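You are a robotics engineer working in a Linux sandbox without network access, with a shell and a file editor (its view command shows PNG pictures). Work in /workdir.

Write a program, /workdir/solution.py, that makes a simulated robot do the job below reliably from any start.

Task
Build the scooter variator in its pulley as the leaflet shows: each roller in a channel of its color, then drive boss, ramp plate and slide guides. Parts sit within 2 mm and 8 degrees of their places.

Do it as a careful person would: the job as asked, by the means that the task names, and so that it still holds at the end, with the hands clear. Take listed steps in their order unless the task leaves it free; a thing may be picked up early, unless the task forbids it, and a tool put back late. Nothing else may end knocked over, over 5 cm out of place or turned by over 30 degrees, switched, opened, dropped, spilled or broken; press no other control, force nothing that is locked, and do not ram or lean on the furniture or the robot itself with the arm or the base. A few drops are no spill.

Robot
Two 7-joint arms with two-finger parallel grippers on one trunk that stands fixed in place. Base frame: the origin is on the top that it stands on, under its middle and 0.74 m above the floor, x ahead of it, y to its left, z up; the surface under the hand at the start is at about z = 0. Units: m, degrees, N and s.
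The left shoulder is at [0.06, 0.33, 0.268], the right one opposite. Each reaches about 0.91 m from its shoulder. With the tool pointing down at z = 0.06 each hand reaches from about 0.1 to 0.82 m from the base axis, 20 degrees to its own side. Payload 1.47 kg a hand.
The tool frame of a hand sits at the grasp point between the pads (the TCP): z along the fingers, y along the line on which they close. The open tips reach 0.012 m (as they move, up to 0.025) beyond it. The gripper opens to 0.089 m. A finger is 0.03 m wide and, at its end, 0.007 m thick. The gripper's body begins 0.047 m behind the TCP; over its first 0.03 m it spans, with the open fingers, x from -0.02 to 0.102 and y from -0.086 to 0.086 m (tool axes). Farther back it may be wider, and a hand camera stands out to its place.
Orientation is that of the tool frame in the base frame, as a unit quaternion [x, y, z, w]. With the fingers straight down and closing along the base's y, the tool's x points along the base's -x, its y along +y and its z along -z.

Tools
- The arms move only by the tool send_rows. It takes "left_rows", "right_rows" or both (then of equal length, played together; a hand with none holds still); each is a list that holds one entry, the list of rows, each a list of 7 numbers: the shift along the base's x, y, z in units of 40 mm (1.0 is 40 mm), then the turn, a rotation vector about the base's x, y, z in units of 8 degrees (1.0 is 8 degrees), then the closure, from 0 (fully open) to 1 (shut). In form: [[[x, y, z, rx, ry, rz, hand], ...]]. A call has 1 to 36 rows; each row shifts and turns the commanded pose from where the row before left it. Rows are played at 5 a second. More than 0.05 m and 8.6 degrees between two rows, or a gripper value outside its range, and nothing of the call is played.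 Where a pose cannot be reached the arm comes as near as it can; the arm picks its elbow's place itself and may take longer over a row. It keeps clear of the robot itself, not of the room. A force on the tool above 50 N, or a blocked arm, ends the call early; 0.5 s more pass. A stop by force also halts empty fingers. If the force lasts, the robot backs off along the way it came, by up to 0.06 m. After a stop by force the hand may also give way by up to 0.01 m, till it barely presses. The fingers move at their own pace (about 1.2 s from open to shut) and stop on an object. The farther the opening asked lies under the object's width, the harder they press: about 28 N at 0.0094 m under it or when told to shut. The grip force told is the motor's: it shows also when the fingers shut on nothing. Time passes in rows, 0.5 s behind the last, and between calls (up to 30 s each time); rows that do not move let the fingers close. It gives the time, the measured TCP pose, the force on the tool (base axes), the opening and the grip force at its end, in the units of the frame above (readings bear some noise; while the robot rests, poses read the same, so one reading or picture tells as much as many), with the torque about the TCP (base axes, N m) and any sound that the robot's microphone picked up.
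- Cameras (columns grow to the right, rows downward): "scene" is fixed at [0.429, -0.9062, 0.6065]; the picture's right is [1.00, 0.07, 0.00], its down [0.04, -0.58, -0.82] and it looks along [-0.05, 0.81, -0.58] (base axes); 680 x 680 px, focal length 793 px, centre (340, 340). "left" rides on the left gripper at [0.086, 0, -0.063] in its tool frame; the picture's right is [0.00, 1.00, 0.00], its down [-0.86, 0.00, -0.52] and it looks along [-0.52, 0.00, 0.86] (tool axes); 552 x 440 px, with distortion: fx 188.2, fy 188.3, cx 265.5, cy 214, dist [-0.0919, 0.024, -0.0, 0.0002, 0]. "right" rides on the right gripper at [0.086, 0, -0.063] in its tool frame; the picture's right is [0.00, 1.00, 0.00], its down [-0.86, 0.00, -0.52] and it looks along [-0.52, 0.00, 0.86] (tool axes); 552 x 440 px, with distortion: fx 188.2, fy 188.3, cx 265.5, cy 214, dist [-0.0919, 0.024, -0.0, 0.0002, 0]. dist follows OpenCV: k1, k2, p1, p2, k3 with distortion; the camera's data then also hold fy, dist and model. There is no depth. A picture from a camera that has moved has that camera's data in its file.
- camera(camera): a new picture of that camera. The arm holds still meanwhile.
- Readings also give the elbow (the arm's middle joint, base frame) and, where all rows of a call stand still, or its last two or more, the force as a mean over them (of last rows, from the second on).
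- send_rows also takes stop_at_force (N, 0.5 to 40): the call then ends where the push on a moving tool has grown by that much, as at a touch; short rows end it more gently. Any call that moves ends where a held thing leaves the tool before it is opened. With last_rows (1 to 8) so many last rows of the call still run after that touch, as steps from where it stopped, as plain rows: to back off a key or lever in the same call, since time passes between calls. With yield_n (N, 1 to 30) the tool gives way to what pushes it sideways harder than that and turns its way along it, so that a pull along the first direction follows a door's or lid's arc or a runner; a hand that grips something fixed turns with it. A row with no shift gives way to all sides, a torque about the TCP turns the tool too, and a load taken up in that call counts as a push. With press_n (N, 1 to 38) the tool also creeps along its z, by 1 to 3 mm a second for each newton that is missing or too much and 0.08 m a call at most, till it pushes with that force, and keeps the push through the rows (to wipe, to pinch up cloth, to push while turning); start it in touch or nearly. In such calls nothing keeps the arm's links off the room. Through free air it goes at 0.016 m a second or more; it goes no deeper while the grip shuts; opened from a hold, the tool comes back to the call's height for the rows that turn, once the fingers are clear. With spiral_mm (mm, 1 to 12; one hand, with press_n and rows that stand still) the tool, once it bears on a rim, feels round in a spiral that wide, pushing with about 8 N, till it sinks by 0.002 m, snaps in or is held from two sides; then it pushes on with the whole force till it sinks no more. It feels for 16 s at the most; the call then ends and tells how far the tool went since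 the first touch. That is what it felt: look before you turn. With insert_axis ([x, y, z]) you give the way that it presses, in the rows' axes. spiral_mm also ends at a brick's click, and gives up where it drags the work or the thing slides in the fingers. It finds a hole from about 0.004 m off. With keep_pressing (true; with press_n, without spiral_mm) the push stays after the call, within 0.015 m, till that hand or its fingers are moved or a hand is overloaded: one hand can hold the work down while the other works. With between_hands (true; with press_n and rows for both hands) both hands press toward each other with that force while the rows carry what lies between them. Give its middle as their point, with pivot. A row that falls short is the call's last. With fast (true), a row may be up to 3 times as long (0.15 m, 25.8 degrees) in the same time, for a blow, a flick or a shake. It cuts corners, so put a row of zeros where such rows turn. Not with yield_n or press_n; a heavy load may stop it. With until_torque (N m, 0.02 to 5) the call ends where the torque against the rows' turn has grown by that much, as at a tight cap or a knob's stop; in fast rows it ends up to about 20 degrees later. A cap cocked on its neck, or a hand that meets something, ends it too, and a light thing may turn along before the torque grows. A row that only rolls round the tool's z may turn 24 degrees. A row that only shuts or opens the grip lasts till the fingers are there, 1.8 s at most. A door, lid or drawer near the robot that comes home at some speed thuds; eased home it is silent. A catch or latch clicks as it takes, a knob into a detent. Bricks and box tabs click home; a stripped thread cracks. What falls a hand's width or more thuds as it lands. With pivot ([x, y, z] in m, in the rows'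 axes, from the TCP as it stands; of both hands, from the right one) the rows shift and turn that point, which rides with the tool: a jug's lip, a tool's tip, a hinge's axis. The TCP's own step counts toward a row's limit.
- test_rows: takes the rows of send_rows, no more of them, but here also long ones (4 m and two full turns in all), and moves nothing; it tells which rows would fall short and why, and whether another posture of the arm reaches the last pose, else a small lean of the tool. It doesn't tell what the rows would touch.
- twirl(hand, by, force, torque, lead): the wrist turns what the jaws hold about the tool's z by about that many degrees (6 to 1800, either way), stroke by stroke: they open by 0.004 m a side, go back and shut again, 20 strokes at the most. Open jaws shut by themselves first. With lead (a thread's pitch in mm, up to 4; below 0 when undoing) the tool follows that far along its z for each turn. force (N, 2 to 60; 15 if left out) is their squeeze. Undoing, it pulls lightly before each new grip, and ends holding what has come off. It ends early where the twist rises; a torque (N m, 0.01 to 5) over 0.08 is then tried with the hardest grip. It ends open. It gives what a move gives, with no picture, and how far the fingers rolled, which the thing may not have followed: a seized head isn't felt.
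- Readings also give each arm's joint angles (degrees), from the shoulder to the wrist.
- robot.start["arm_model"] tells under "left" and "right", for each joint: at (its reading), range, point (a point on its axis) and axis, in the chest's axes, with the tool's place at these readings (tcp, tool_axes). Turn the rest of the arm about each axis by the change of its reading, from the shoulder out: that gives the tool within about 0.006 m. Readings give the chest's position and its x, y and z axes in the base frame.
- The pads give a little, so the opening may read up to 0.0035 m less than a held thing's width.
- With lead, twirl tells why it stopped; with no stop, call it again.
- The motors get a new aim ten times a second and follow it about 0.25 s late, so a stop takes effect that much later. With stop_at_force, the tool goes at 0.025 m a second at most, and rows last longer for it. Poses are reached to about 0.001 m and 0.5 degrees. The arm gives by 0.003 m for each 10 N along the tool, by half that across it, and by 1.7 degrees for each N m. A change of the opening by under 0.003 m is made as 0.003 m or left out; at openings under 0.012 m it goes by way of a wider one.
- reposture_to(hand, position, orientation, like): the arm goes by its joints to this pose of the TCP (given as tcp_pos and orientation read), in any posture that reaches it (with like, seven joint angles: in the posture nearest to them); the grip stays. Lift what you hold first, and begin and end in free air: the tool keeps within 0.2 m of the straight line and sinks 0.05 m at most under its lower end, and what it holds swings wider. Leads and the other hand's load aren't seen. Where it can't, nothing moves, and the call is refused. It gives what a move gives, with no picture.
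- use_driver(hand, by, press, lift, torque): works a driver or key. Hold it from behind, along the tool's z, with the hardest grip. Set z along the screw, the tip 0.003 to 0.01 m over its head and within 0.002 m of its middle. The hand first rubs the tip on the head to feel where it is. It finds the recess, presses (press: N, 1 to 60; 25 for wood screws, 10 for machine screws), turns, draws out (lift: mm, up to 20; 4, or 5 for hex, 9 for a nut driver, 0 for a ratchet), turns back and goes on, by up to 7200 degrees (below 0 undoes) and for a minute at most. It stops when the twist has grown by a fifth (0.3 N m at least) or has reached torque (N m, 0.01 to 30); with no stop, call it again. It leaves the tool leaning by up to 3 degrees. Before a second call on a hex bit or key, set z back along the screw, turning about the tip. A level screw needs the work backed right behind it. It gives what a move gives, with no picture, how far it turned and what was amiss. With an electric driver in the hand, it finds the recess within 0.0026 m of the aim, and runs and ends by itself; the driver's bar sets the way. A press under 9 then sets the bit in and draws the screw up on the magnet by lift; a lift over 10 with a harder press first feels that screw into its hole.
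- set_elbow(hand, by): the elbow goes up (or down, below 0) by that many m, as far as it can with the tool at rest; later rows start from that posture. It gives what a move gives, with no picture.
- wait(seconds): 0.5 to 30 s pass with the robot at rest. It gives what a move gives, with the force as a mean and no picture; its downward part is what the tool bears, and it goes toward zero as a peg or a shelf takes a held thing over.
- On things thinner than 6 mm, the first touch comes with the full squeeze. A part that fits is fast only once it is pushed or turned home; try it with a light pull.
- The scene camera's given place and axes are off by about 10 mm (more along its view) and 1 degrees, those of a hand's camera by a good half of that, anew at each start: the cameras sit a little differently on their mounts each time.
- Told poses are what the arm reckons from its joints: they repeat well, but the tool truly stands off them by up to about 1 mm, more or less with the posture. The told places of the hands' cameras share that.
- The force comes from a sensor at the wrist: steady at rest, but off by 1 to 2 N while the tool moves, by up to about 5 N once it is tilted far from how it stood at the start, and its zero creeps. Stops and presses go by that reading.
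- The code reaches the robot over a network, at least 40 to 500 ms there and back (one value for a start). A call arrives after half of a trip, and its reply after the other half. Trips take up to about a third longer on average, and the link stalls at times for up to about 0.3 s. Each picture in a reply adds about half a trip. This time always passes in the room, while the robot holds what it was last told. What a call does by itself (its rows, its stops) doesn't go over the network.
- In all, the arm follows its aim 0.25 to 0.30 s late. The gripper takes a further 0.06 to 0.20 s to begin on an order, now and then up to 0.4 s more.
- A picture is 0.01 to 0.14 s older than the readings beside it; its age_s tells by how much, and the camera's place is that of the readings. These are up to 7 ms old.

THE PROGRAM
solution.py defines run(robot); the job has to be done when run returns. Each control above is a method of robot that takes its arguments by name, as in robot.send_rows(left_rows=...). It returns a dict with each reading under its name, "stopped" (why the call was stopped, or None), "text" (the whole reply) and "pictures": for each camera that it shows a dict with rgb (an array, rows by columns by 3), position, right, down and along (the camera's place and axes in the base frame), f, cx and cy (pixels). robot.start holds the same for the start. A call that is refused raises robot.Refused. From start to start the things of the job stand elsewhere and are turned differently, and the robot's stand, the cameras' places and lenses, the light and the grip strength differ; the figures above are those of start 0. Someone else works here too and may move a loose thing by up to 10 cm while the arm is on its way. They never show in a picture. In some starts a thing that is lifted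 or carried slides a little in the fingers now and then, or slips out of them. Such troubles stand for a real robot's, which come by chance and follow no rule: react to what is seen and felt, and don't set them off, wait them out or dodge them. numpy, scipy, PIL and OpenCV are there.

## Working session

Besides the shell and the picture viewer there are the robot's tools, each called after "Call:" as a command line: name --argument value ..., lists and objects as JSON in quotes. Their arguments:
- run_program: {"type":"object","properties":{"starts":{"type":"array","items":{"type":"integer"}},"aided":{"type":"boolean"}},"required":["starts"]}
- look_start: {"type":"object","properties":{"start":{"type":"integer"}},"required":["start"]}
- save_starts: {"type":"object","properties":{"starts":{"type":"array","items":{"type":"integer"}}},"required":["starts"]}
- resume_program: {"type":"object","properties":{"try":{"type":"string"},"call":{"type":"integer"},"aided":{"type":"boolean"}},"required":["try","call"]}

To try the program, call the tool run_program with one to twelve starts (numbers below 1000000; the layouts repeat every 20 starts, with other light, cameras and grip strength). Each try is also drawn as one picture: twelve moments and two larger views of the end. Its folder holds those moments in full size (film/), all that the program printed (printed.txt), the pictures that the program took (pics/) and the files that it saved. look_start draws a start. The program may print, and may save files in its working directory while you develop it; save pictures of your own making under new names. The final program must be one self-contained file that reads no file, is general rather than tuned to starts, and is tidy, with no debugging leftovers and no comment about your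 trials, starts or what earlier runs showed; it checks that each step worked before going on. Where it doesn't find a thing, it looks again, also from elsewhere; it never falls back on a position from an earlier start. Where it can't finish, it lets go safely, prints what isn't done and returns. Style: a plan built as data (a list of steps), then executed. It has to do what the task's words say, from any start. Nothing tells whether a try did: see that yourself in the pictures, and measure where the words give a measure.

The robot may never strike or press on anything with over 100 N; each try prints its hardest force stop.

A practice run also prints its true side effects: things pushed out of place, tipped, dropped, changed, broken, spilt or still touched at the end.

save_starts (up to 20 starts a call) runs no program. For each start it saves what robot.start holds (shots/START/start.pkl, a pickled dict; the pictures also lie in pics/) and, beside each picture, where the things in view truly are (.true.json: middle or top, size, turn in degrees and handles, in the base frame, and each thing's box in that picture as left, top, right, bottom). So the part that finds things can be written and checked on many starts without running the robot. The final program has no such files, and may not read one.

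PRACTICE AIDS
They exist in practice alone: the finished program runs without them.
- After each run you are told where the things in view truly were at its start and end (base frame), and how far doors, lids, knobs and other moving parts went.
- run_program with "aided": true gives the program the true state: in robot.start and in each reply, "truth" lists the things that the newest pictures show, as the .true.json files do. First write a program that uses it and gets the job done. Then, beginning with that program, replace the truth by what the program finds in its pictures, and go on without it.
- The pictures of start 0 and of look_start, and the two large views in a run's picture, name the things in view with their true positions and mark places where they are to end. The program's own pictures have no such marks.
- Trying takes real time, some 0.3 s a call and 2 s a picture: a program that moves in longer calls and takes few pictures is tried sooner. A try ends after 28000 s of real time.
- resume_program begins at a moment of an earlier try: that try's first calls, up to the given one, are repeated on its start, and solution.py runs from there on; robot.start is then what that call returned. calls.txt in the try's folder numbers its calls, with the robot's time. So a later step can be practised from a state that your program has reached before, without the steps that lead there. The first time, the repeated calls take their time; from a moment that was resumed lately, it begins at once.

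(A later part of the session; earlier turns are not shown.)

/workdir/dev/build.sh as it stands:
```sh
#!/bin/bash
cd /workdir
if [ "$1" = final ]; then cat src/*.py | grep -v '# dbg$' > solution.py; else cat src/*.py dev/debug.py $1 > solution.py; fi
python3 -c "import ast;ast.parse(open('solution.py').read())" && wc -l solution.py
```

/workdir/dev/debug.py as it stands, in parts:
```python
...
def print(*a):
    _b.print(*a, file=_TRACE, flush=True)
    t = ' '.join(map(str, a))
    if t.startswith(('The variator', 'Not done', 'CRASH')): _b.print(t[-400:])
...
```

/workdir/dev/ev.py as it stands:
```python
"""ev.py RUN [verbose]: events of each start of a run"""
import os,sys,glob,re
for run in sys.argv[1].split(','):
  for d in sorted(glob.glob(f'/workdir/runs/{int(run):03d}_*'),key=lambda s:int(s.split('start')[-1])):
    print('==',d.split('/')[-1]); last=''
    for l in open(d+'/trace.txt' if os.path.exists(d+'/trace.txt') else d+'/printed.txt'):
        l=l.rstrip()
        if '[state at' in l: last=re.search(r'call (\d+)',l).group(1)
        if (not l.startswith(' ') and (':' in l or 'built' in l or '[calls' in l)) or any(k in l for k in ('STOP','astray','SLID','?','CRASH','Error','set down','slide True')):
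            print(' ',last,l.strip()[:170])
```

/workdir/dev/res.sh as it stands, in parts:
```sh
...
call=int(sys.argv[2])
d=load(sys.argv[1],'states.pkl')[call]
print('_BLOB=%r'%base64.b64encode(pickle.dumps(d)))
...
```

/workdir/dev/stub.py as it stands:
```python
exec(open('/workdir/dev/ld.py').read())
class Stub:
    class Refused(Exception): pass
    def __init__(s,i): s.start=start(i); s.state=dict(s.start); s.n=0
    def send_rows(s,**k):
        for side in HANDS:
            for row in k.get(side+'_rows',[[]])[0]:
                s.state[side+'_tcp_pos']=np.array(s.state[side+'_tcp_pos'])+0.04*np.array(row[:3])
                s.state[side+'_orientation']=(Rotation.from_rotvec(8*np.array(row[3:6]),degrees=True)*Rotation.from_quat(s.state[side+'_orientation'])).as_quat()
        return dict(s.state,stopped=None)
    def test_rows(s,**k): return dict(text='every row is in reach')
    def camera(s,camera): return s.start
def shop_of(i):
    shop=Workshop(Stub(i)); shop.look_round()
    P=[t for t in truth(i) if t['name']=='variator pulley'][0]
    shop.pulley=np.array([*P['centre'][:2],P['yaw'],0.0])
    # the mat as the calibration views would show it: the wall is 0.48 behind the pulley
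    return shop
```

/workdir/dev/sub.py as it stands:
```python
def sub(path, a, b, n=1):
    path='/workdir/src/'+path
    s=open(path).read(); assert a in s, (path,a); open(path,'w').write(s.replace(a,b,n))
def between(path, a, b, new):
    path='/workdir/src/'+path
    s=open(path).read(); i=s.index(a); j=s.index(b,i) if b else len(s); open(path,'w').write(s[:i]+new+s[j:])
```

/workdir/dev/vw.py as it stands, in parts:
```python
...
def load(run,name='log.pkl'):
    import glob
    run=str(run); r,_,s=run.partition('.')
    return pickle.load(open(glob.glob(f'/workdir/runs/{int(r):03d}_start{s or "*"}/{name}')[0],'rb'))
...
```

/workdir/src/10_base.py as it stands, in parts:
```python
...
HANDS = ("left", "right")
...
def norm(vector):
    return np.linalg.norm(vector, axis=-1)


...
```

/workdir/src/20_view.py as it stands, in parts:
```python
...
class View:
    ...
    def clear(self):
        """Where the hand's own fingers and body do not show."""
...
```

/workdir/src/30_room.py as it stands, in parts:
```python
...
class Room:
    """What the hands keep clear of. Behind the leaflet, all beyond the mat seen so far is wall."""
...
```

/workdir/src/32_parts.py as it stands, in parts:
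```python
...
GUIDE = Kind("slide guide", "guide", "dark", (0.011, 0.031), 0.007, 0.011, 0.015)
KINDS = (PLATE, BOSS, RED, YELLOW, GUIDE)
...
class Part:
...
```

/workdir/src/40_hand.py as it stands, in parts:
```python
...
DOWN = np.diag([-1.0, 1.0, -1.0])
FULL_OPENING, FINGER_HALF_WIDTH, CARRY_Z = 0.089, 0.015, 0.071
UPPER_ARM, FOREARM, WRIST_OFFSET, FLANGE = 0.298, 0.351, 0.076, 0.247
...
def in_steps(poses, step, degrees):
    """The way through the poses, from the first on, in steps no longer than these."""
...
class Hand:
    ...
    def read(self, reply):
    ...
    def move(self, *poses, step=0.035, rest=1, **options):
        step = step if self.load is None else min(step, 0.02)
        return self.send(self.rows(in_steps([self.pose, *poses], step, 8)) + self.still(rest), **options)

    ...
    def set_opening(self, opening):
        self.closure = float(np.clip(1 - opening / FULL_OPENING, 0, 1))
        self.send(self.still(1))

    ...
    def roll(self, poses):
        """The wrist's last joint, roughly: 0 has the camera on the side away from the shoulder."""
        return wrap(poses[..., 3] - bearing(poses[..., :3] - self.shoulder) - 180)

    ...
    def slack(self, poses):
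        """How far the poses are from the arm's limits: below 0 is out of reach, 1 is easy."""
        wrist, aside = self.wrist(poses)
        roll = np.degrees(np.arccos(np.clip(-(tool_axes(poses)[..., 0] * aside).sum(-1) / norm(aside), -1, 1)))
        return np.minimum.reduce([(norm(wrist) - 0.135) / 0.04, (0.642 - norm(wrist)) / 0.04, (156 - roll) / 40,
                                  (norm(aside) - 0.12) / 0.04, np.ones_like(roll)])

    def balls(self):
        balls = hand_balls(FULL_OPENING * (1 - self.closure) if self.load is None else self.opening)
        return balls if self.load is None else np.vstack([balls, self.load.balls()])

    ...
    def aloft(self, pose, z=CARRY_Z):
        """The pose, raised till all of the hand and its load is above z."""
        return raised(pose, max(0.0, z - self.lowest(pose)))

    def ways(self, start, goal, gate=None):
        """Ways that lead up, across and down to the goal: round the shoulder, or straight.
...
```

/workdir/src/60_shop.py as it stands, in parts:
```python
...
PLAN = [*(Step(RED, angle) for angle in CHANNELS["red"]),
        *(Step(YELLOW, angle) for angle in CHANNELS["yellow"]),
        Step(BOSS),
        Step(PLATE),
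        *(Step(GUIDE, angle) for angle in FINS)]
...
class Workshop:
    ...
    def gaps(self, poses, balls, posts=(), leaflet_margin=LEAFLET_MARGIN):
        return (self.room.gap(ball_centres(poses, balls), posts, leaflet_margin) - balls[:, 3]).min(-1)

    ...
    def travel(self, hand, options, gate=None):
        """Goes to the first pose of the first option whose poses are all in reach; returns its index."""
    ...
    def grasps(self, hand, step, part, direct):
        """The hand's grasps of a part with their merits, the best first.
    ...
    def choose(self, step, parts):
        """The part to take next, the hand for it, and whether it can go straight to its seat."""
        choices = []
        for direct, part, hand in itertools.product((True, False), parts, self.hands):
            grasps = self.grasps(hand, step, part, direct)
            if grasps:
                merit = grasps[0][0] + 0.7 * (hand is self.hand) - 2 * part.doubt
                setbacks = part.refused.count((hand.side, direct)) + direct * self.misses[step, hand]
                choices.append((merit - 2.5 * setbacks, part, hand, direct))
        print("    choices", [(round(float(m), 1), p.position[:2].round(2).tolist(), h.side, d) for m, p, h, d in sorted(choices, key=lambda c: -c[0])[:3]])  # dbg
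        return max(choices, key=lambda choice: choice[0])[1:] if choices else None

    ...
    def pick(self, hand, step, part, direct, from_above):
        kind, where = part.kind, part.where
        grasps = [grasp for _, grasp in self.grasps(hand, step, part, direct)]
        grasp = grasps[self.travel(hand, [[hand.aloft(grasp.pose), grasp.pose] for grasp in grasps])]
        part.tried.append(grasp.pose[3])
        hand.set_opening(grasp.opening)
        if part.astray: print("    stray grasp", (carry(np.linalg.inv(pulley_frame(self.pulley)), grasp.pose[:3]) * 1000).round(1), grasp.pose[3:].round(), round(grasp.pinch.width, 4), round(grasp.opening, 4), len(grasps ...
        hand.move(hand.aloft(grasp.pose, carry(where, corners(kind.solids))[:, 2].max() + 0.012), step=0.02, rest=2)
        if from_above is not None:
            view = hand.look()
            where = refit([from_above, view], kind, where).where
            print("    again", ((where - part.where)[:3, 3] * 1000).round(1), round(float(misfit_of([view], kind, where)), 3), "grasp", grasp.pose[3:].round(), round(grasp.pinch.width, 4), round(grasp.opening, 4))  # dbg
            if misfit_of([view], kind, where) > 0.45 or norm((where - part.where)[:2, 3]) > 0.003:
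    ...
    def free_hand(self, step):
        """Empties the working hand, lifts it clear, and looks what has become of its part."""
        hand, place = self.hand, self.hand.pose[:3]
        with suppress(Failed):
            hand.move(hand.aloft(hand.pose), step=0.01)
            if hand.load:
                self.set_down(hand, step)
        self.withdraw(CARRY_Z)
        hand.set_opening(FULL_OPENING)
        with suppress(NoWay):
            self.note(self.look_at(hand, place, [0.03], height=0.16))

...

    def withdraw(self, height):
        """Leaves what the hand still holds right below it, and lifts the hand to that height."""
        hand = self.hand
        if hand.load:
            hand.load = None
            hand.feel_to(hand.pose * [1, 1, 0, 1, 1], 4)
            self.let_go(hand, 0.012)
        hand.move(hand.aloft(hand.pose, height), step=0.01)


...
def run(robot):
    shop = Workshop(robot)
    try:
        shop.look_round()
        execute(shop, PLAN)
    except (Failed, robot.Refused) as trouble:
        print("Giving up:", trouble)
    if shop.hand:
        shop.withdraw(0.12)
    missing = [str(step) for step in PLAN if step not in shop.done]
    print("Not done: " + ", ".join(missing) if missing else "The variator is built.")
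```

```bash
cd /workdir; cat >> dev/stub.py <<'E'
def restored(run, call, pic=None):
    """A stub workshop in the state at that call; the working hand stands as in that picture."""
    d=load(run,'states.pkl')[call]; s=Workshop(Stub(0))
    s.pulley = d['pulley']; s.done = {PLAN[i] for i in d['done']}; s.room = Room(np.zeros(3)); s.room.__dict__.update(d['room'])
    s.bare = np.unpackbits(d['bare'])[:s.bare.size].reshape(s.bare.shape) > 0
    s.parts = [Part(KINDS[k], *rest) for k, *rest in d['parts']]; s.hand = s.hands[d['hand']]
    for h, (m, c, cl) in zip(s.hands, d['hands']): h.mount, h.calibrated, h.closure = m, c, cl
    if pic is not None:
        l=load(run)[pic]; h=s.hand=s.hands[HANDS.index(l['side'])]
        s.robot.state[h.side+'_tcp_pos']=l['tool'][:3,3]; s.robot.state[h.side+'_orientation']=Rotation.from_matrix(l['tool'][:3,:3]).as_quat(); h.read(dict(s.robot.state,stopped=None))
    return s
Stub.reposture_to=lambda s,**k: dict(s.state,stopped=None)
E
cat > /tmp/t.py <<'E'
exec(open('/workdir/dev/stub.py').read())
for call,pic in ((513,91),(533,93)):
    s=restored('38.39',call,pic); h=s.hand
    part=min((p for p in s.parts if p.kind is GUIDE),key=lambda p:norm(p.position[:2]-[.045,.11]))
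    print(h.side,h.pose.round(3),h.roll(h.pose),part.position, s.slack(h,h.pose))
    G=s.grasps(h,PLAN[-1],part,True)
    for m,g in G:
        goal=h.aloft(g.pose); print('grasp',m,g.pose.round(3),'roll',h.roll(g.pose),'slack',s.slack(h,g.pose),s.slack(h,goal),'gap',s.gaps(goal,h.balls()))
        for way in h.ways(h.pose,goal):
            poses=np.vstack([way[0],in_steps(way,0.02,10)]); a=s.gaps(poses,h.balls()); b=s.slack(h,poses)
            print('   z',way[0,2].round(3),'gap',a.min().round(4),poses[a.argmin()].round(3),'slack',b.min().round(2),poses[b.argmin()].round(3))
E
python3 /tmp/t.py
```

```text
left [   0.046    0.112    0.1   -159.964   -0.06 ] 113.81005217569674 [0.04346763 0.11289648 0.00452862] 0.7004617651213345
grasp 3.0188150204109214 [  0.046   0.112   0.03  -16.314   0.   ] roll -102.53684487152626 slack 0.18724459762713627 0.50342691085168 gap -0.007659678658401482
   z 0.1 gap -0.0077 [  0.046   0.112   0.083 -16.314  -0.   ] slack 0.5 [  0.046   0.112   0.083 -16.314  -0.   ]
   z 0.1 gap -0.0077 [  0.046   0.112   0.083 -16.314  -0.   ] slack 0.5 [  0.046   0.112   0.083 -16.314  -0.   ]
   z 0.1 gap -0.0077 [  0.046   0.112   0.083 -16.314  -0.   ] slack 0.5 [  0.046   0.112   0.083 -16.314  -0.   ]
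   z 0.162 gap -0.0077 [  0.046   0.112   0.083 -16.314  -0.   ] slack 0.5 [  0.046   0.112   0.083 -16.314  -0.   ]
   z 0.162 gap -0.0077 [  0.046   0.112   0.083 -16.314   0.   ] slack 0.5 [  0.046   0.112   0.083 -16.314   0.   ]
   z 0.162 gap -0.0077 [  0.046   0.112   0.083 -16.314  -0.   ] slack 0.5 [  0.046   0.112   0.083 -16.314  -0.   ]
   z 0.302 gap -0.0077 [  0.046   0.112   0.083 -16.314  -0.   ] slack 0.5 [  0.046   0.112   0.083 -16.314  -0.   ]
   z 0.302 gap -0.0077 [  0.046   0.112   0.083 -16.314   0.   ] slack 0.5 [  0.046   0.112   0.083 -16.314   0.   ]
   z 0.302 gap -0.0077 [  0.046   0.112   0.083 -16.314  -0.   ] slack 0.5 [  0.046   0.112   0.083 -16.314  -0.   ]
grasp 2.8088150204109215 [  0.046   0.112   0.03  -16.314   0.   ] roll -102.53684487152626 slack 0.18724459762713627 0.50342691085168 gap -0.007659678658401482
   z 0.1 gap -0.0077 [  0.046   0.112   0.083 -16.314  -0.   ] slack 0.5 [  0.046   0.112   0.083 -16.314  -0.   ]
   z 0.1 gap -0.0077 [  0.046   0.112   0.083 -16.314  -0.   ] slack 0.5 [  0.046   0.112   0.083 -16.314  -0.   ]
   z 0.1 gap -0.0077 [  0.046   0.112   0.083 -16.314  -0.   ] slack 0.5 [  0.046   0.112   0.083 -16.314  -0.   ]
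   z 0.162 gap -0.0077 [  0.046   0.112   0.083 -16.314  -0.   ] slack 0.5 [  0.046   0.112   0.083 -16.314  -0.   ]
   z 0.162 gap -0.0077 [  0.046   0.112   0.083 -16.314   0.   ] slack 0.5 [  0.046   0.112   0.083 -16.314   0.   ]
   z 0.162 gap -0.0077 [  0.046   0.112   0.083 -16.314  -0.   ] slack 0.5 [  0.046   0.112   0.083 -16.314  -0.   ]
   z 0.302 gap -0.0077 [  0.046   0.112   0.083 -16.314  -0.   ] slack 0.5 [  0.046   0.112   0.083 -16.314  -0.   ]
   z 0.302 gap -0.0077 [  0.046   0.112   0.083 -16.314   0.   ] slack 0.5 [  0.046   0.112   0.083 -16.314   0.   ]
   z 0.302 gap -0.0077 [  0.046   0.112   0.083 -16.314  -0.   ] slack 0.5 [  0.046   0.112   0.083 -16.314  -0.   ]
grasp 2.0195804628411027 [   0.046    0.112    0.03  -196.314    0.   ] roll 77.46315512847372 slack 0.18724459762713627 0.50342691085168 gap -0.007659678658401482
   z 0.1 gap -0.0077 [  0.046   0.112   0.083 163.686  -0.   ] slack 0.5 [  0.046   0.112   0.083 163.686  -0.   ]
   z 0.1 gap -0.0077 [  0.046   0.112   0.083 163.686  -0.   ] slack 0.5 [  0.046   0.112   0.083 163.686  -0.   ]
   z 0.1 gap -0.0077 [  0.046   0.112   0.083 163.686  -0.   ] slack 0.5 [  0.046   0.112   0.083 163.686  -0.   ]
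   z 0.162 gap -0.0077 [  0.046   0.112   0.083 163.686  -0.   ] slack 0.5 [  0.046   0.112   0.083 163.686  -0.   ]
   z 0.162 gap -0.0077 [  0.046   0.112   0.083 163.686   0.   ] slack 0.5 [  0.046   0.112   0.083 163.686   0.   ]
   z 0.162 gap -0.0077 [  0.046   0.112   0.083 163.686  -0.   ] slack 0.5 [  0.046   0.112   0.083 163.686  -0.   ]
   z 0.302 gap -0.0077 [  0.046   0.112   0.083 163.686  -0.   ] slack 0.5 [  0.046   0.112   0.083 163.686  -0.   ]
   z 0.302 gap -0.0077 [  0.046   0.112   0.083 163.686   0.   ] slack 0.5 [  0.046   0.112   0.083 163.686   0.   ]
   z 0.302 gap -0.0077 [  0.046   0.112   0.083 163.686  -0.   ] slack 0.5 [  0.046   0.112   0.083 163.686  -0.   ]
grasp 1.8095804628411027 [   0.046    0.112    0.03  -196.314    0.   ] roll 77.46315512847372 slack 0.18724459762713627 0.50342691085168 gap -0.007659678658401482
   z 0.1 gap -0.0077 [  0.046   0.112   0.083 163.686  -0.   ] slack 0.5 [  0.046   0.112   0.083 163.686  -0.   ]
   z 0.1 gap -0.0077 [  0.046   0.112   0.083 163.686  -0.   ] slack 0.5 [  0.046   0.112   0.083 163.686  -0.   ]
   z 0.1 gap -0.0077 [  0.046   0.112   0.083 163.686  -0.   ] slack 0.5 [  0.046   0.112   0.083 163.686  -0.   ]
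   z 0.162 gap -0.0077 [  0.046   0.112   0.083 163.686  -0.   ] slack 0.5 [  0.046   0.112   0.083 163.686  -0.   ]
   z 0.162 gap -0.0077 [  0.046   0.112   0.083 163.686   0.   ] slack 0.5 [  0.046   0.112   0.083 163.686   0.   ]
   z 0.162 gap -0.0077 [  0.046   0.112   0.083 163.686  -0.   ] slack 0.5 [  0.046   0.112   0.083 163.686  -0.   ]
   z 0.302 gap -0.0077 [  0.046   0.112   0.083 163.686  -0.   ] slack 0.5 [  0.046   0.112   0.083 163.686  -0.   ]
   z 0.302 gap -0.0077 [  0.046   0.112   0.083 163.686   0.   ] slack 0.5 [  0.046   0.112   0.083 163.686   0.   ]
   z 0.302 gap -0.0077 [  0.046   0.112   0.083 163.686  -0.   ] slack 0.5 [  0.046   0.112   0.083 163.686  -0.   ]
right [  0.045   0.11    0.1   -40.24    0.283] 47.75478204697845 [0.04198163 0.1107619  0.00539774] 0.7743700573397027
grasp 3.2492156031309234 [  0.044   0.11    0.031 -16.322   0.   ] roll 71.61460321360931 slack 0.7573605341841997 0.7573605341841997 gap -0.01024461888975494
   z 0.1 gap -0.0102 [  0.044   0.11    0.083 343.678  -0.   ] slack 0.76 [  0.044   0.11    0.083 343.678   0.   ]
   z 0.1 gap -0.0102 [  0.044   0.11    0.083 343.678  -0.   ] slack 0.76 [  0.044   0.11    0.083 343.678   0.   ]
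   z 0.1 gap -0.0364 [  0.048   0.021   0.096 326.386   0.205] slack 0.76 [  0.044   0.11    0.083 343.678   0.   ]
   z 0.162 gap -0.0102 [  0.044   0.11    0.083 343.678   0.   ] slack 0.76 [  0.044   0.11    0.083 343.678   0.   ]
   z 0.162 gap -0.0102 [  0.044   0.11    0.083 343.678   0.   ] slack 0.76 [  0.044   0.11    0.142 343.678   0.   ]
   z 0.162 gap -0.0102 [  0.044   0.11    0.083 343.678   0.   ] slack 0.76 [  0.044   0.11    0.083 343.678   0.   ]
   z 0.302 gap -0.0102 [  0.044   0.11    0.083 343.678   0.   ] slack 0.76 [  0.044   0.11    0.103 343.678   0.   ]
   z 0.302 gap -0.0102 [  0.044   0.11    0.083 343.678   0.   ] slack 0.76 [  0.044   0.11    0.282 343.678   0.   ]
   z 0.302 gap -0.0102 [  0.044   0.11    0.083 343.678   0.   ] slack 0.76 [  0.044   0.11    0.103 343.678   0.   ]
grasp 3.0392156031309234 [  0.044   0.11    0.031 -16.322   0.   ] roll 71.61460321360931 slack 0.7573605341841997 0.7573605341841997 gap -0.01024461888975494
   z 0.1 gap -0.0102 [  0.044   0.11    0.083 343.678  -0.   ] slack 0.76 [  0.044   0.11    0.083 343.678   0.   ]
   z 0.1 gap -0.0102 [  0.044   0.11    0.083 343.678  -0.   ] slack 0.76 [  0.044   0.11    0.083 343.678   0.   ]
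   z 0.1 gap -0.0364 [  0.048   0.021   0.096 326.386   0.205] slack 0.76 [  0.044   0.11    0.083 343.678   0.   ]
   z 0.162 gap -0.0102 [  0.044   0.11    0.083 343.678   0.   ] slack 0.76 [  0.044   0.11    0.083 343.678   0.   ]
   z 0.162 gap -0.0102 [  0.044   0.11    0.083 343.678   0.   ] slack 0.76 [  0.044   0.11    0.142 343.678   0.   ]
   z 0.162 gap -0.0102 [  0.044   0.11    0.083 343.678   0.   ] slack 0.76 [  0.044   0.11    0.083 343.678   0.   ]
   z 0.302 gap -0.0102 [  0.044   0.11    0.083 343.678   0.   ] slack 0.76 [  0.044   0.11    0.103 343.678   0.   ]
   z 0.302 gap -0.0102 [  0.044   0.11    0.083 343.678   0.   ] slack 0.76 [  0.044   0.11    0.282 343.678   0.   ]
   z 0.302 gap -0.0102 [  0.044   0.11    0.083 343.678   0.   ] slack 0.76 [  0.044   0.11    0.103 343.678   0.   ]
grasp 2.582740453667546 [   0.044    0.11     0.031 -196.322    0.   ] roll -108.38539678639069 slack 0.7573605341841997 0.7573605341841997 gap -0.010244618889754933
   z 0.1 gap -0.0102 [  0.044   0.11    0.083 163.678  -0.   ] slack 0.76 [  0.044   0.11    0.083 163.678   0.   ]
   z 0.1 gap -0.0102 [  0.044   0.11    0.083 163.678   0.   ] slack 0.76 [  0.044   0.11    0.083 163.678  -0.   ]
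   z 0.1 gap -0.0413 [  0.049  -0.032   0.091 233.105   0.126] slack 0.76 [  0.044   0.11    0.083 163.678   0.   ]
   z 0.162 gap -0.0102 [  0.044   0.11    0.083 163.678   0.   ] slack 0.76 [  0.044   0.11    0.083 163.678   0.   ]
   z 0.162 gap -0.0102 [  0.044   0.11    0.083 163.678   0.   ] slack 0.76 [  0.044   0.11    0.162 163.678  -0.   ]
   z 0.162 gap -0.0102 [  0.044   0.11    0.083 163.678   0.   ] slack 0.76 [  0.044   0.11    0.083 163.678   0.   ]
   z 0.302 gap -0.0102 [  0.044   0.11    0.083 163.678   0.   ] slack 0.76 [  0.044   0.11    0.103 163.678   0.   ]
   z 0.302 gap -0.0102 [  0.044   0.11    0.083 163.678   0.   ] slack 0.76 [  0.044   0.11    0.302 163.678  -0.   ]
   z 0.302 gap -0.0102 [  0.044   0.11    0.083 163.678   0.   ] slack 0.76 [  0.044   0.11    0.103 163.678   0.   ]
grasp 2.372740453667546 [   0.044    0.11     0.031 -196.322    0.   ] roll -108.38539678639069 slack 0.7573605341841997 0.7573605341841997 gap -0.010244618889754933
   z 0.1 gap -0.0102 [  0.044   0.11    0.083 163.678  -0.   ] slack 0.76 [  0.044   0.11    0.083 163.678   0.   ]
   z 0.1 gap -0.0102 [  0.044   0.11    0.083 163.678   0.   ] slack 0.76 [  0.044   0.11    0.083 163.678  -0.   ]
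   z 0.1 gap -0.0413 [  0.049  -0.032   0.091 233.105   0.126] slack 0.76 [  0.044   0.11    0.083 163.678   0.   ]
   z 0.162 gap -0.0102 [  0.044   0.11    0.083 163.678   0.   ] slack 0.76 [  0.044   0.11    0.083 163.678   0.   ]
   z 0.162 gap -0.0102 [  0.044   0.11    0.083 163.678   0.   ] slack 0.76 [  0.044   0.11    0.162 163.678  -0.   ]
   z 0.162 gap -0.0102 [  0.044   0.11    0.083 163.678   0.   ] slack 0.76 [  0.044   0.11    0.083 163.678   0.   ]
   z 0.302 gap -0.0102 [  0.044   0.11    0.083 163.678   0.   ] slack 0.76 [  0.044   0.11    0.103 163.678   0.   ]
   z 0.302 gap -0.0102 [  0.044   0.11    0.083 163.678   0.   ] slack 0.76 [  0.044   0.11    0.302 163.678  -0.   ]
   z 0.302 gap -0.0102 [  0.044   0.11    0.083 163.678   0.   ] slack 0.76 [  0.044   0.11    0.103 163.678   0.   ]
```

```bash
cd /workdir; python3 - <<'E'
exec(open('dev/sub.py').read())
sub('60_shop.py',"""        grasp = grasps[self.travel(hand, [[hand.aloft(grasp.pose), grasp.pose] for grasp in grasps])]
""","""        if grasps:
            hand.set_opening(grasps[0].opening)
        grasp = grasps[self.travel(hand, [[hand.aloft(grasp.pose), grasp.pose] for grasp in grasps])]
""")
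sub('60_shop.py',"self.withdraw(CARRY_Z)","self.withdraw()")
sub('60_shop.py',"shop.withdraw(0.12)","shop.withdraw()")
sub('60_shop.py','''    def withdraw(self, height):
        """Leaves what the hand still holds right below it, and lifts the hand to that height."""''','''    def withdraw(self):
        """Leaves what the hand still holds right below it, and lifts the hand clear."""''')
sub('60_shop.py',"hand.move(hand.aloft(hand.pose, height), step=0.01)","hand.move(hand.aloft(hand.pose, CLEAR_Z), step=0.01)")
sub('40_hand.py',"FULL_OPENING, FINGER_HALF_WIDTH, CARRY_Z = 0.089, 0.015, 0.071","FULL_OPENING, FINGER_HALF_WIDTH, CARRY_Z, CLEAR_Z = 0.089, 0.015, 0.071, 0.12")
E
dev/build.sh
```

```text
1984 solution.py
```

Call:
run_program --starts '[20,37,32,33,34,21,22,23]' --aided true

```text
start 20: the program ran to its end; ended at 567 s after 381 calls; force stops 0; side effects: none; picture: runs/039_start20/film.png
truly, at the start (base frame, m): red roller middle [0.218, 0.021, 0.02], turned -48.0 degrees; yellow roller middle [0.253, -0.018, 0.02], turned -48.0 degrees; red roller middle [0.288, -0.056, 0.02], turned -48.0 degrees; yellow roller middle [0.258, 0.057, 0.02], turned -48.0 degrees; red roller middle [0.293, 0.019, 0.02], turned -48.0 degrees; yellow roller middle [0.328, -0.02, 0.02], turned -48.0 degrees; drive boss middle [0.48, -0.143, 0.025], turned 144.0 degrees; ramp plate middle [0.562, -0.293, 0.01], turned -159.0 degrees; slide guide middle [0.22, -0.14, 0.008], turned 153.0 degrees; slide guide middle [0.261, -0.301, 0.008], turned 139.0 degrees; slide guide middle [0.463, -0.434, 0.008], turned -175.0 degrees; leaflet middle [0.622, -0.009, 0.133], turned -44.0 degrees; variator pulley middle [0.357, -0.209, 0.035], turned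 -45.0 degrees; roller rest middle [0.273, 0.0, 0.007], turned -48.0 degrees
truly, at the end (base frame, m): red roller middle [0.378, -0.229, 0.036], turned -44.0 degrees; yellow roller middle [0.336, -0.189, 0.036], turned -44.0 degrees; red roller middle [0.363, -0.181, 0.036], turned -104.0 degrees; yellow roller middle [0.35, -0.237, 0.036], turned -104.0 degrees; red roller middle [0.329, -0.216, 0.036], turned -164.0 degrees; yellow roller middle [0.384, -0.2, 0.036], turned -164.0 degrees; drive boss middle [0.357, -0.208, 0.041], turned 130.0 degrees; ramp plate middle [0.357, -0.208, 0.055], turned -164.0 degrees; slide guide middle [0.325, -0.242, 0.056], turned -135.0 degrees; slide guide middle [0.261, -0.301, 0.008], turned 139.0 degrees; slide guide middle [0.344, -0.164, 0.056], turned 105.0 degrees
Not done: slide guide at 270 degrees

start 37: the program ran to its end; ended at 695 s after 474 calls; force stops 0; side effects: none; picture: runs/039_start37/film.png
truly, at the start (base frame, m): red roller middle [0.305, 0.338, 0.02], turned -103.0 degrees; yellow roller middle [0.294, 0.287, 0.02], turned -103.0 degrees; red roller middle [0.283, 0.237, 0.02], turned -103.0 degrees; yellow roller middle [0.358, 0.326, 0.02], turned -103.0 degrees; red roller middle [0.347, 0.276, 0.02], turned -103.0 degrees; yellow roller middle [0.335, 0.225, 0.02], turned -103.0 degrees; drive boss middle [0.108, -0.015, 0.025], turned -167.0 degrees; ramp plate middle [0.325, -0.235, 0.01], turned 173.0 degrees; slide guide middle [0.358, 0.128, 0.008], turned -71.0 degrees; slide guide middle [0.247, -0.086, 0.008], turned -92.0 degrees; slide guide middle [0.372, -0.14, 0.008], turned -138.0 degrees; leaflet middle [0.526, 0.033, 0.133], turned -92.0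 degrees; roller rest middle [0.32, 0.281, 0.007], turned -103.0 degrees
truly, at the end (base frame, m): drive boss middle [0.205, 0.101, 0.041], turned -137.0 degrees; ramp plate middle [0.205, 0.1, 0.055], turned 148.0 degrees; slide guide middle [0.226, 0.059, 0.056], turned -62.0 degrees; slide guide middle [0.229, 0.139, 0.056], turned 58.0 degrees; slide guide middle [0.158, 0.102, 0.056], turned 178.0 degrees; variator pulley middle [0.204, 0.1, 0.035], turned -92.0 degrees; roller rest middle [0.32, 0.281, 0.007], turned -103.0 degrees; leaflet middle [0.526, 0.033, 0.133], turned -92.0 degrees
The variator is built.

start 32: the program ran to its end; ended at 739 s after 477 calls; force stops 0; side effects: none; picture: runs/039_start32/film.png
truly, at the start (base frame, m): red roller middle [0.326, 0.402, 0.02], turned -104.0 degrees; yellow roller middle [0.314, 0.351, 0.02], turned -104.0 degrees; red roller middle [0.302, 0.301, 0.02], turned -104.0 degrees; yellow roller middle [0.379, 0.389, 0.02], turned -104.0 degrees; red roller middle [0.367, 0.339, 0.02], turned -104.0 degrees; yellow roller middle [0.354, 0.288, 0.02], turned -104.0 degrees; drive boss middle [0.133, 0.14, 0.025], turned -92.0 degrees; ramp plate middle [0.334, -0.219, 0.01], turned 81.0 degrees; slide guide middle [0.22, -0.129, 0.008], turned 152.0 degrees; slide guide middle [0.393, 0.006, 0.008], turned 150.0 degrees; slide guide middle [0.352, -0.12, 0.008], turned 85.0 degrees; leaflet middle [0.592, 0.076, 0.133], turned -83.0 degrees; variator pulley middle [0.255, 0.1, 0.035], turned -90.0 degrees; roller rest middle [0.34, 0.344, 0.007], turned -104.0 degrees
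truly, at the end (base frame, m): red roller middle [0.254, 0.071, 0.036], turned 90.0 degrees; yellow roller middle [0.229, 0.086, 0.036], turned -150.0 degrees; red roller middle [0.28, 0.114, 0.036], turned -150.0 degrees; yellow roller middle [0.254, 0.129, 0.036], turned -90.0 degrees; red roller middle [0.23, 0.115, 0.036], turned 150.0 degrees; yellow roller middle [0.279, 0.086, 0.036], turned 150.0 degrees; drive boss middle [0.254, 0.1, 0.041], turned -92.0 degrees; ramp plate middle [0.254, 0.1, 0.055], turned 150.0 degrees; slide guide middle [0.277, 0.139, 0.056], turned 60.0 degrees; slide guide middle [0.208, 0.1, 0.056], turned 180.0 degrees; slide guide middle [0.278, 0.059, 0.056], turned -60.0 degrees; variator pulley middle [0.254, 0.1, 0.035], turned -90.0 degrees; leaflet middle [0.592, 0.076, 0.133], turned -83.0 degrees; roller rest middle [0.34, 0.345, 0.007], turned -104.0 degrees
The variator is built.

start 33: the program ran to its end; ended at 1112 s after 767 calls; force stops 0; side effects: none; picture: runs/039_start33/film.png
truly, at the start (base frame, m): red roller middle [0.072, -0.144, 0.02], turned -53.0 degrees; yellow roller middle [0.104, -0.185, 0.02], turned -53.0 degrees; red roller middle [0.135, -0.227, 0.02], turned -53.0 degrees; yellow roller middle [0.115, -0.111, 0.02], turned -53.0 degrees; red roller middle [0.147, -0.152, 0.02], turned -53.0 degrees; yellow roller middle [0.178, -0.194, 0.02], turned -53.0 degrees; drive boss middle [0.526, -0.246, 0.025], turned -26.0 degrees; ramp plate middle [0.522, -0.407, 0.01], turned -7.0 degrees; slide guide middle [0.489, -0.522, 0.008], turned -81.0 degrees; slide guide middle [0.274, -0.449, 0.008], turned 172.0 degrees; slide guide middle [0.328, -0.574,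 0.008], turned -160.0 degrees; leaflet middle [0.614, -0.107, 0.133], turned -50.0 degrees; variator pulley middle [0.357, -0.279, 0.035], turned -45.0 degrees
truly, at the end (base frame, m): red roller middle [0.365, -0.251, 0.036], turned -107.0 degrees; yellow roller middle [0.385, -0.272, 0.036], turned -170.0 degrees; red roller middle [0.329, -0.286, 0.036], turned 13.0 degrees; yellow roller middle [0.337, -0.258, 0.036], turned -47.0 degrees; red roller middle [0.377, -0.3, 0.036], turned -47.0 degrees; yellow roller middle [0.349, -0.307, 0.036], turned -107.0 degrees; drive boss middle [0.357, -0.279, 0.041], turned -14.0 degrees; ramp plate middle [0.357, -0.278, 0.055], turned -47.0 degrees; slide guide middle [0.323, -0.31, 0.056], turned -137.0 degrees; slide guide middle [0.347, -0.234, 0.056], turned 103.0 degrees; slide guide middle [0.401, -0.292, 0.056], turned -17.0 degrees; variator pulley middle [0.357, -0.279, 0.035], turned -47.0 degrees; leaflet middle [0.614, -0.107, 0.133], turned -50.0 degrees; roller rest middle [0.126, -0.169, 0.007], turned -53.0 degrees
The variator is built.

start 34: the program ran to its end; ended at 733 s after 513 calls; force stops 0; side effects: none; picture: runs/039_start34/film.png
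truly, at the start (base frame, m): red roller middle [0.258, 0.365, 0.02], turned -92.0 degrees; yellow roller middle [0.256, 0.313, 0.02], turned -92.0 degrees; red roller middle [0.254, 0.261, 0.02], turned -92.0 degrees; yellow roller middle [0.312, 0.363, 0.02], turned -92.0 degrees; red roller middle [0.31, 0.311, 0.02], turned -92.0 degrees; yellow roller middle [0.308, 0.259, 0.02], turned -92.0 degrees; drive boss middle [0.381, 0.125, 0.025], turned -104.0 degrees; ramp plate middle [0.32, -0.097, 0.01], turned 93.0 degrees; slide guide middle [0.113, 0.084, 0.008], turned -56.0 degrees; slide guide middle [0.06, -0.148, 0.008], turned -26.0 degrees; slide guide middle [0.2, -0.214, 0.008], turned -42.0 degrees; leaflet middle [0.586, 0.082, 0.133], turned -94.0 degrees; roller rest middle [0.283, 0.312, 0.007], turned -92.0 degrees; variator pulley middle [0.255, 0.1, 0.035], turned -90.0 degrees
truly, at the end (base frame, m): drive boss middle [0.254, 0.099, 0.041], turned -105.0 degrees; ramp plate middle [0.255, 0.099, 0.055], turned 150.0 degrees; slide guide middle [0.278, 0.14, 0.056], turned 60.0 degrees; slide guide middle [0.278, 0.06, 0.056], turned -60.0 degrees; slide guide middle [0.209, 0.099, 0.056], turned -180.0 degrees; variator pulley middle [0.255, 0.1, 0.035], turned -90.0 degrees; roller rest middle [0.283, 0.312, 0.007], turned -92.0 degrees; leaflet middle [0.586, 0.082, 0.133], turned -94.0 degrees
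The variator is built.

start 21: the program ran to its end; ended at 688 s after 505 calls; force stops 0; side effects: none; picture: runs/039_start21/film.png
truly, at the start (base frame, m): red roller middle [0.284, 0.388, 0.02], turned -81.0 degrees; yellow roller middle [0.293, 0.336, 0.02], turned -81.0 degrees; red roller middle [0.301, 0.285, 0.02], turned -81.0 degrees; yellow roller middle [0.337, 0.396, 0.02], turned -81.0 degrees; red roller middle [0.346, 0.345, 0.02], turned -81.0 degrees; yellow roller middle [0.354, 0.294, 0.02], turned -81.0 degrees; drive boss middle [0.194, 0.342, 0.025], turned 83.0 degrees; ramp plate middle [0.201, -0.089, 0.01], turned -13.0 degrees; slide guide middle [0.332, -0.052, 0.008], turned -63.0 degrees; slide guide middle [0.109, 0.11, 0.008], turned -12.0 degrees; slide guide middle [0.311, -0.246, 0.008], turned 101.0 degrees; leaflet middle [0.578, 0.161, 0.133], turned -101.0 degrees; variator pulley middle [0.255, 0.15, 0.035], turned -90.0 degrees; roller rest middle [0.319, 0.34, 0.007], turned -81.0 degrees
truly, at the end (base frame, m): drive boss middle [0.255, 0.15, 0.041], turned -67.0 degrees; ramp plate middle [0.255, 0.15, 0.055], turned 32.0 degrees; slide guide middle [0.277, 0.19, 0.056], turned 62.0 degrees; slide guide middle [0.279, 0.111, 0.056], turned -59.0 degrees; slide guide middle [0.209, 0.148, 0.056], turned -179.0 degrees; variator pulley middle [0.255, 0.15, 0.035], turned -88.0 degrees; roller rest middle [0.319, 0.34, 0.007], turned -81.0 degrees; leaflet middle [0.578, 0.161, 0.133], turned -101.0 degrees
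The variator is built.

start 22: the program ran to its end; ended at 1018 s after 667 calls; force stops 0; side effects: none; picture: runs/039_start22/film.png
truly, at the start (base frame, m): red roller middle [0.21, 0.414, 0.02], turned -79.0 degrees; yellow roller middle [0.22, 0.363, 0.02], turned -79.0 degrees; red roller middle [0.23, 0.312, 0.02], turned -79.0 degrees; yellow roller middle [0.263, 0.424, 0.02], turned -79.0 degrees; red roller middle [0.273, 0.373, 0.02], turned -79.0 degrees; yellow roller middle [0.283, 0.322, 0.02], turned -79.0 degrees; drive boss middle [0.23, -0.156, 0.025], turned 84.0 degrees; ramp plate middle [0.312, -0.039, 0.01], turned 153.0 degrees; slide guide middle [0.179, 0.133, 0.008], turned 66.0 degrees; slide guide middle [0.199, 0.043, 0.008], turned -18.0 degrees; slide guide middle [0.278, -0.251, 0.008], turned 161.0 degrees; variator pulley middle [0.305, 0.15, 0.035], turned -90.0 degrees; leaflet middle [0.596, 0.228, 0.133], turned -75.0 degrees
truly, at the end (base frame, m): drive boss middle [0.305, 0.15, 0.041], turned 120.0 degrees; ramp plate middle [0.305, 0.149, 0.055], turned 157.0 degrees; slide guide middle [0.26, 0.144, 0.056], turned -173.0 degrees; slide guide middle [0.323, 0.191, 0.056], turned 67.0 degrees; slide guide middle [0.333, 0.112, 0.056], turned -54.0 degrees; variator pulley middle [0.305, 0.149, 0.035], turned -83.0 degrees; leaflet middle [0.596, 0.228, 0.133], turned -75.0 degrees; roller rest middle [0.248, 0.372, 0.007], turned -79.0 degrees
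The variator is built.

start 23: the program ran to its end; ended at 689 s after 477 calls; force stops 0; side effects: none; picture: runs/039_start23/film.png
truly, at the start (base frame, m): red roller middle [0.301, 0.407, 0.02], turned -124.0 degrees; yellow roller middle [0.271, 0.364, 0.02], turned -124.0 degrees; red roller middle [0.242, 0.321, 0.02], turned -124.0 degrees; yellow roller middle [0.345, 0.376, 0.02], turned -124.0 degrees; red roller middle [0.316, 0.333, 0.02], turned -124.0 degrees; yellow roller middle [0.287, 0.29, 0.02], turned -124.0 degrees; drive boss middle [0.136, 0.172, 0.025], turned -111.0 degrees; ramp plate middle [0.293, -0.032, 0.01], turned 76.0 degrees; slide guide middle [0.198, -0.203, 0.008], turned 44.0 degrees; slide guide middle [0.273, -0.13, 0.008], turned -86.0 degrees; slide guide middle [0.149, 0.089, 0.008], turned 92.0 degrees; leaflet middle [0.561, 0.18, 0.133], turned -108.0 degrees; roller rest middle [0.293, 0.348, 0.007], turned -124.0 degrees; variator pulley middle [0.255, 0.15, 0.035], turned -90.0 degrees
truly, at the end (base frame, m): drive boss middle [0.255, 0.15, 0.041], turned -78.0 degrees; ramp plate middle [0.255, 0.15, 0.055], turned 150.0 degrees; slide guide middle [0.278, 0.11, 0.056], turned -59.0 degrees; slide guide middle [0.209, 0.15, 0.056], turned -180.0 degrees; slide guide middle [0.278, 0.19, 0.056], turned 59.0 degrees; variator pulley middle [0.255, 0.15, 0.035], turned -90.0 degrees; roller rest middle [0.293, 0.348, 0.007], turned -124.0 degrees; leaflet middle [0.561, 0.18, 0.133], turned -108.0 degrees
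The variator is built.
```

```bash
cd /workdir; python3 dev/ev.py 39 | cut -c1-170 | grep -v "boss?" | awk '{k=$0; sub(/^ *[0-9]* /,"",k); if (k!=p) print; p=k}' | head -120; tail -25 runs/039_start20/trace.txt | cut -c1-250; grep -h "first look" runs/039*/trace.txt
```

```text
== 039_start20
  373 slide guide at 270 degrees: the pulley's marks are not seen
  380 Giving up: the slide guide at 270 degrees has failed 12 times
  380 Not done: slide guide at 270 degrees
  380 [calls 381]
== 039_start21
  4 set down [  0.39    0.23    0.032 180.      0.   ] [ 0.5 -0.1 -0.2]
  258 set down [  0.274   0.462   0.053 120.    -24.   ] [-0.2  0.4 -0.2]
  449 The variator is built.
  449 [calls 505]
== 039_start22
  4 [pic 10 seat_straight] held [0.6 0.5 2.9] tilt 91 SLID
  105 red roller at 240 degrees: the red roller does not go in
  105 set down [ 0.418  0.016  0.04  60.     0.   ] [ 0.7 -0.   1. ]
  221 yellow roller at 180 degrees: the yellow roller does not go in
  221 set down [  0.151   0.08    0.035 210.      0.   ] [ 0.1 -0.4 -0.2]
  301 yellow roller at 300 degrees: the fingers missed the yellow roller
  330 yellow roller at 300 degrees: the right hand was stopped on its way
  613 The variator is built.
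  613 [calls 667]
== 039_start23
  234 set down [  0.176  -0.018   0.054  60.    -24.   ] [ 0.6 -0.2 -0.3]
  418 The variator is built.
  418 [calls 477]
== 039_start32
  422 The variator is built.
  422 [calls 477]
== 039_start33
  4 red roller at 0 degrees: the red roller has moved
  47 [pic 20 seat_straight] held [-2.1 -0.7 -0.6] tilt 90 SLID
  140 set down [ 0.216 -0.091  0.033 60.     0.   ] [ 1.  -0.1 -1.7]
  211 [pic 38 seat_straight] held [-2.2  0.5  1. ] tilt 90 SLID
  245 roller? [0.64 0.98 0.  ]
  473 [call 496 STOP] stopped in row 23 (right hand): the held thing left the tool; the commanded pose is now the measured one
  473 slide guide at 270 degrees: the slide guide slipped out of the fingers
  519 slide guide at 270 degrees: the slide guide has moved
  686 set down [  0.51   -0.337   0.03  270.      0.   ] [0.9 0.5 0.1]
  713 The variator is built.
  713 [calls 767]
== 039_start34
  455 The variator is built.
  455 [calls 513]
== 039_start37
  168 roller? [0.49 1.   0.  ]
  388 The variator is built.
  388 [calls 474]
slide guide at 270 degrees: the pulley's marks are not seen
slide guide at 270 degrees
    [state at call 380, cpu 65]
slide guide at 270 degrees: the pulley's marks are not seen
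slide guide at 270 degrees
    [state at call 380, cpu 68]
slide guide at 270 degrees: the pulley's marks are not seen
slide guide at 270 degrees
    [state at call 380, cpu 71]
slide guide at 270 degrees: the pulley's marks are not seen
slide guide at 270 degrees
    [state at call 380, cpu 75]
slide guide at 270 degrees: the pulley's marks are not seen
slide guide at 270 degrees
    [state at call 380, cpu 78]
slide guide at 270 degrees: the pulley's marks are not seen
slide guide at 270 degrees
    [state at call 380, cpu 81]
slide guide at 270 degrees: the pulley's marks are not seen
slide guide at 270 degrees
    [state at call 380, cpu 85]
slide guide at 270 degrees: the pulley's marks are not seen
Giving up: the slide guide at 270 degrees has failed 12 times
Not done: slide guide at 270 degrees
[calls 381]
  first look [  0.628  -0.008 -44.4  ] 2.78 [ 0.358 -0.21   0.   ] 3.98
  first look [  0.573   0.164 -99.6  ] 2.55 [0.25 0.15 0.  ] 3.36
  first look [  0.601   0.225 -75.   ] 2.58 [0.31 0.15 0.  ] 3.0
  first look [   0.567    0.177 -107.6  ] 2.86 [0.256 0.138 0.   ] 3.11
  first look [  0.601   0.066 -82.9  ] 2.49 [0.256 0.09  0.   ] 3.66
  first look [  0.614  -0.111 -49.7  ] 2.63 [ 0.358 -0.282  0.   ] 3.5
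  first look [  0.585   0.083 -94.3  ] 2.4 [0.256 0.102 0.   ] 3.69
  first look [  0.522   0.033 -92.8  ] 2.75 [0.208 0.108 0.   ] 3.4
```

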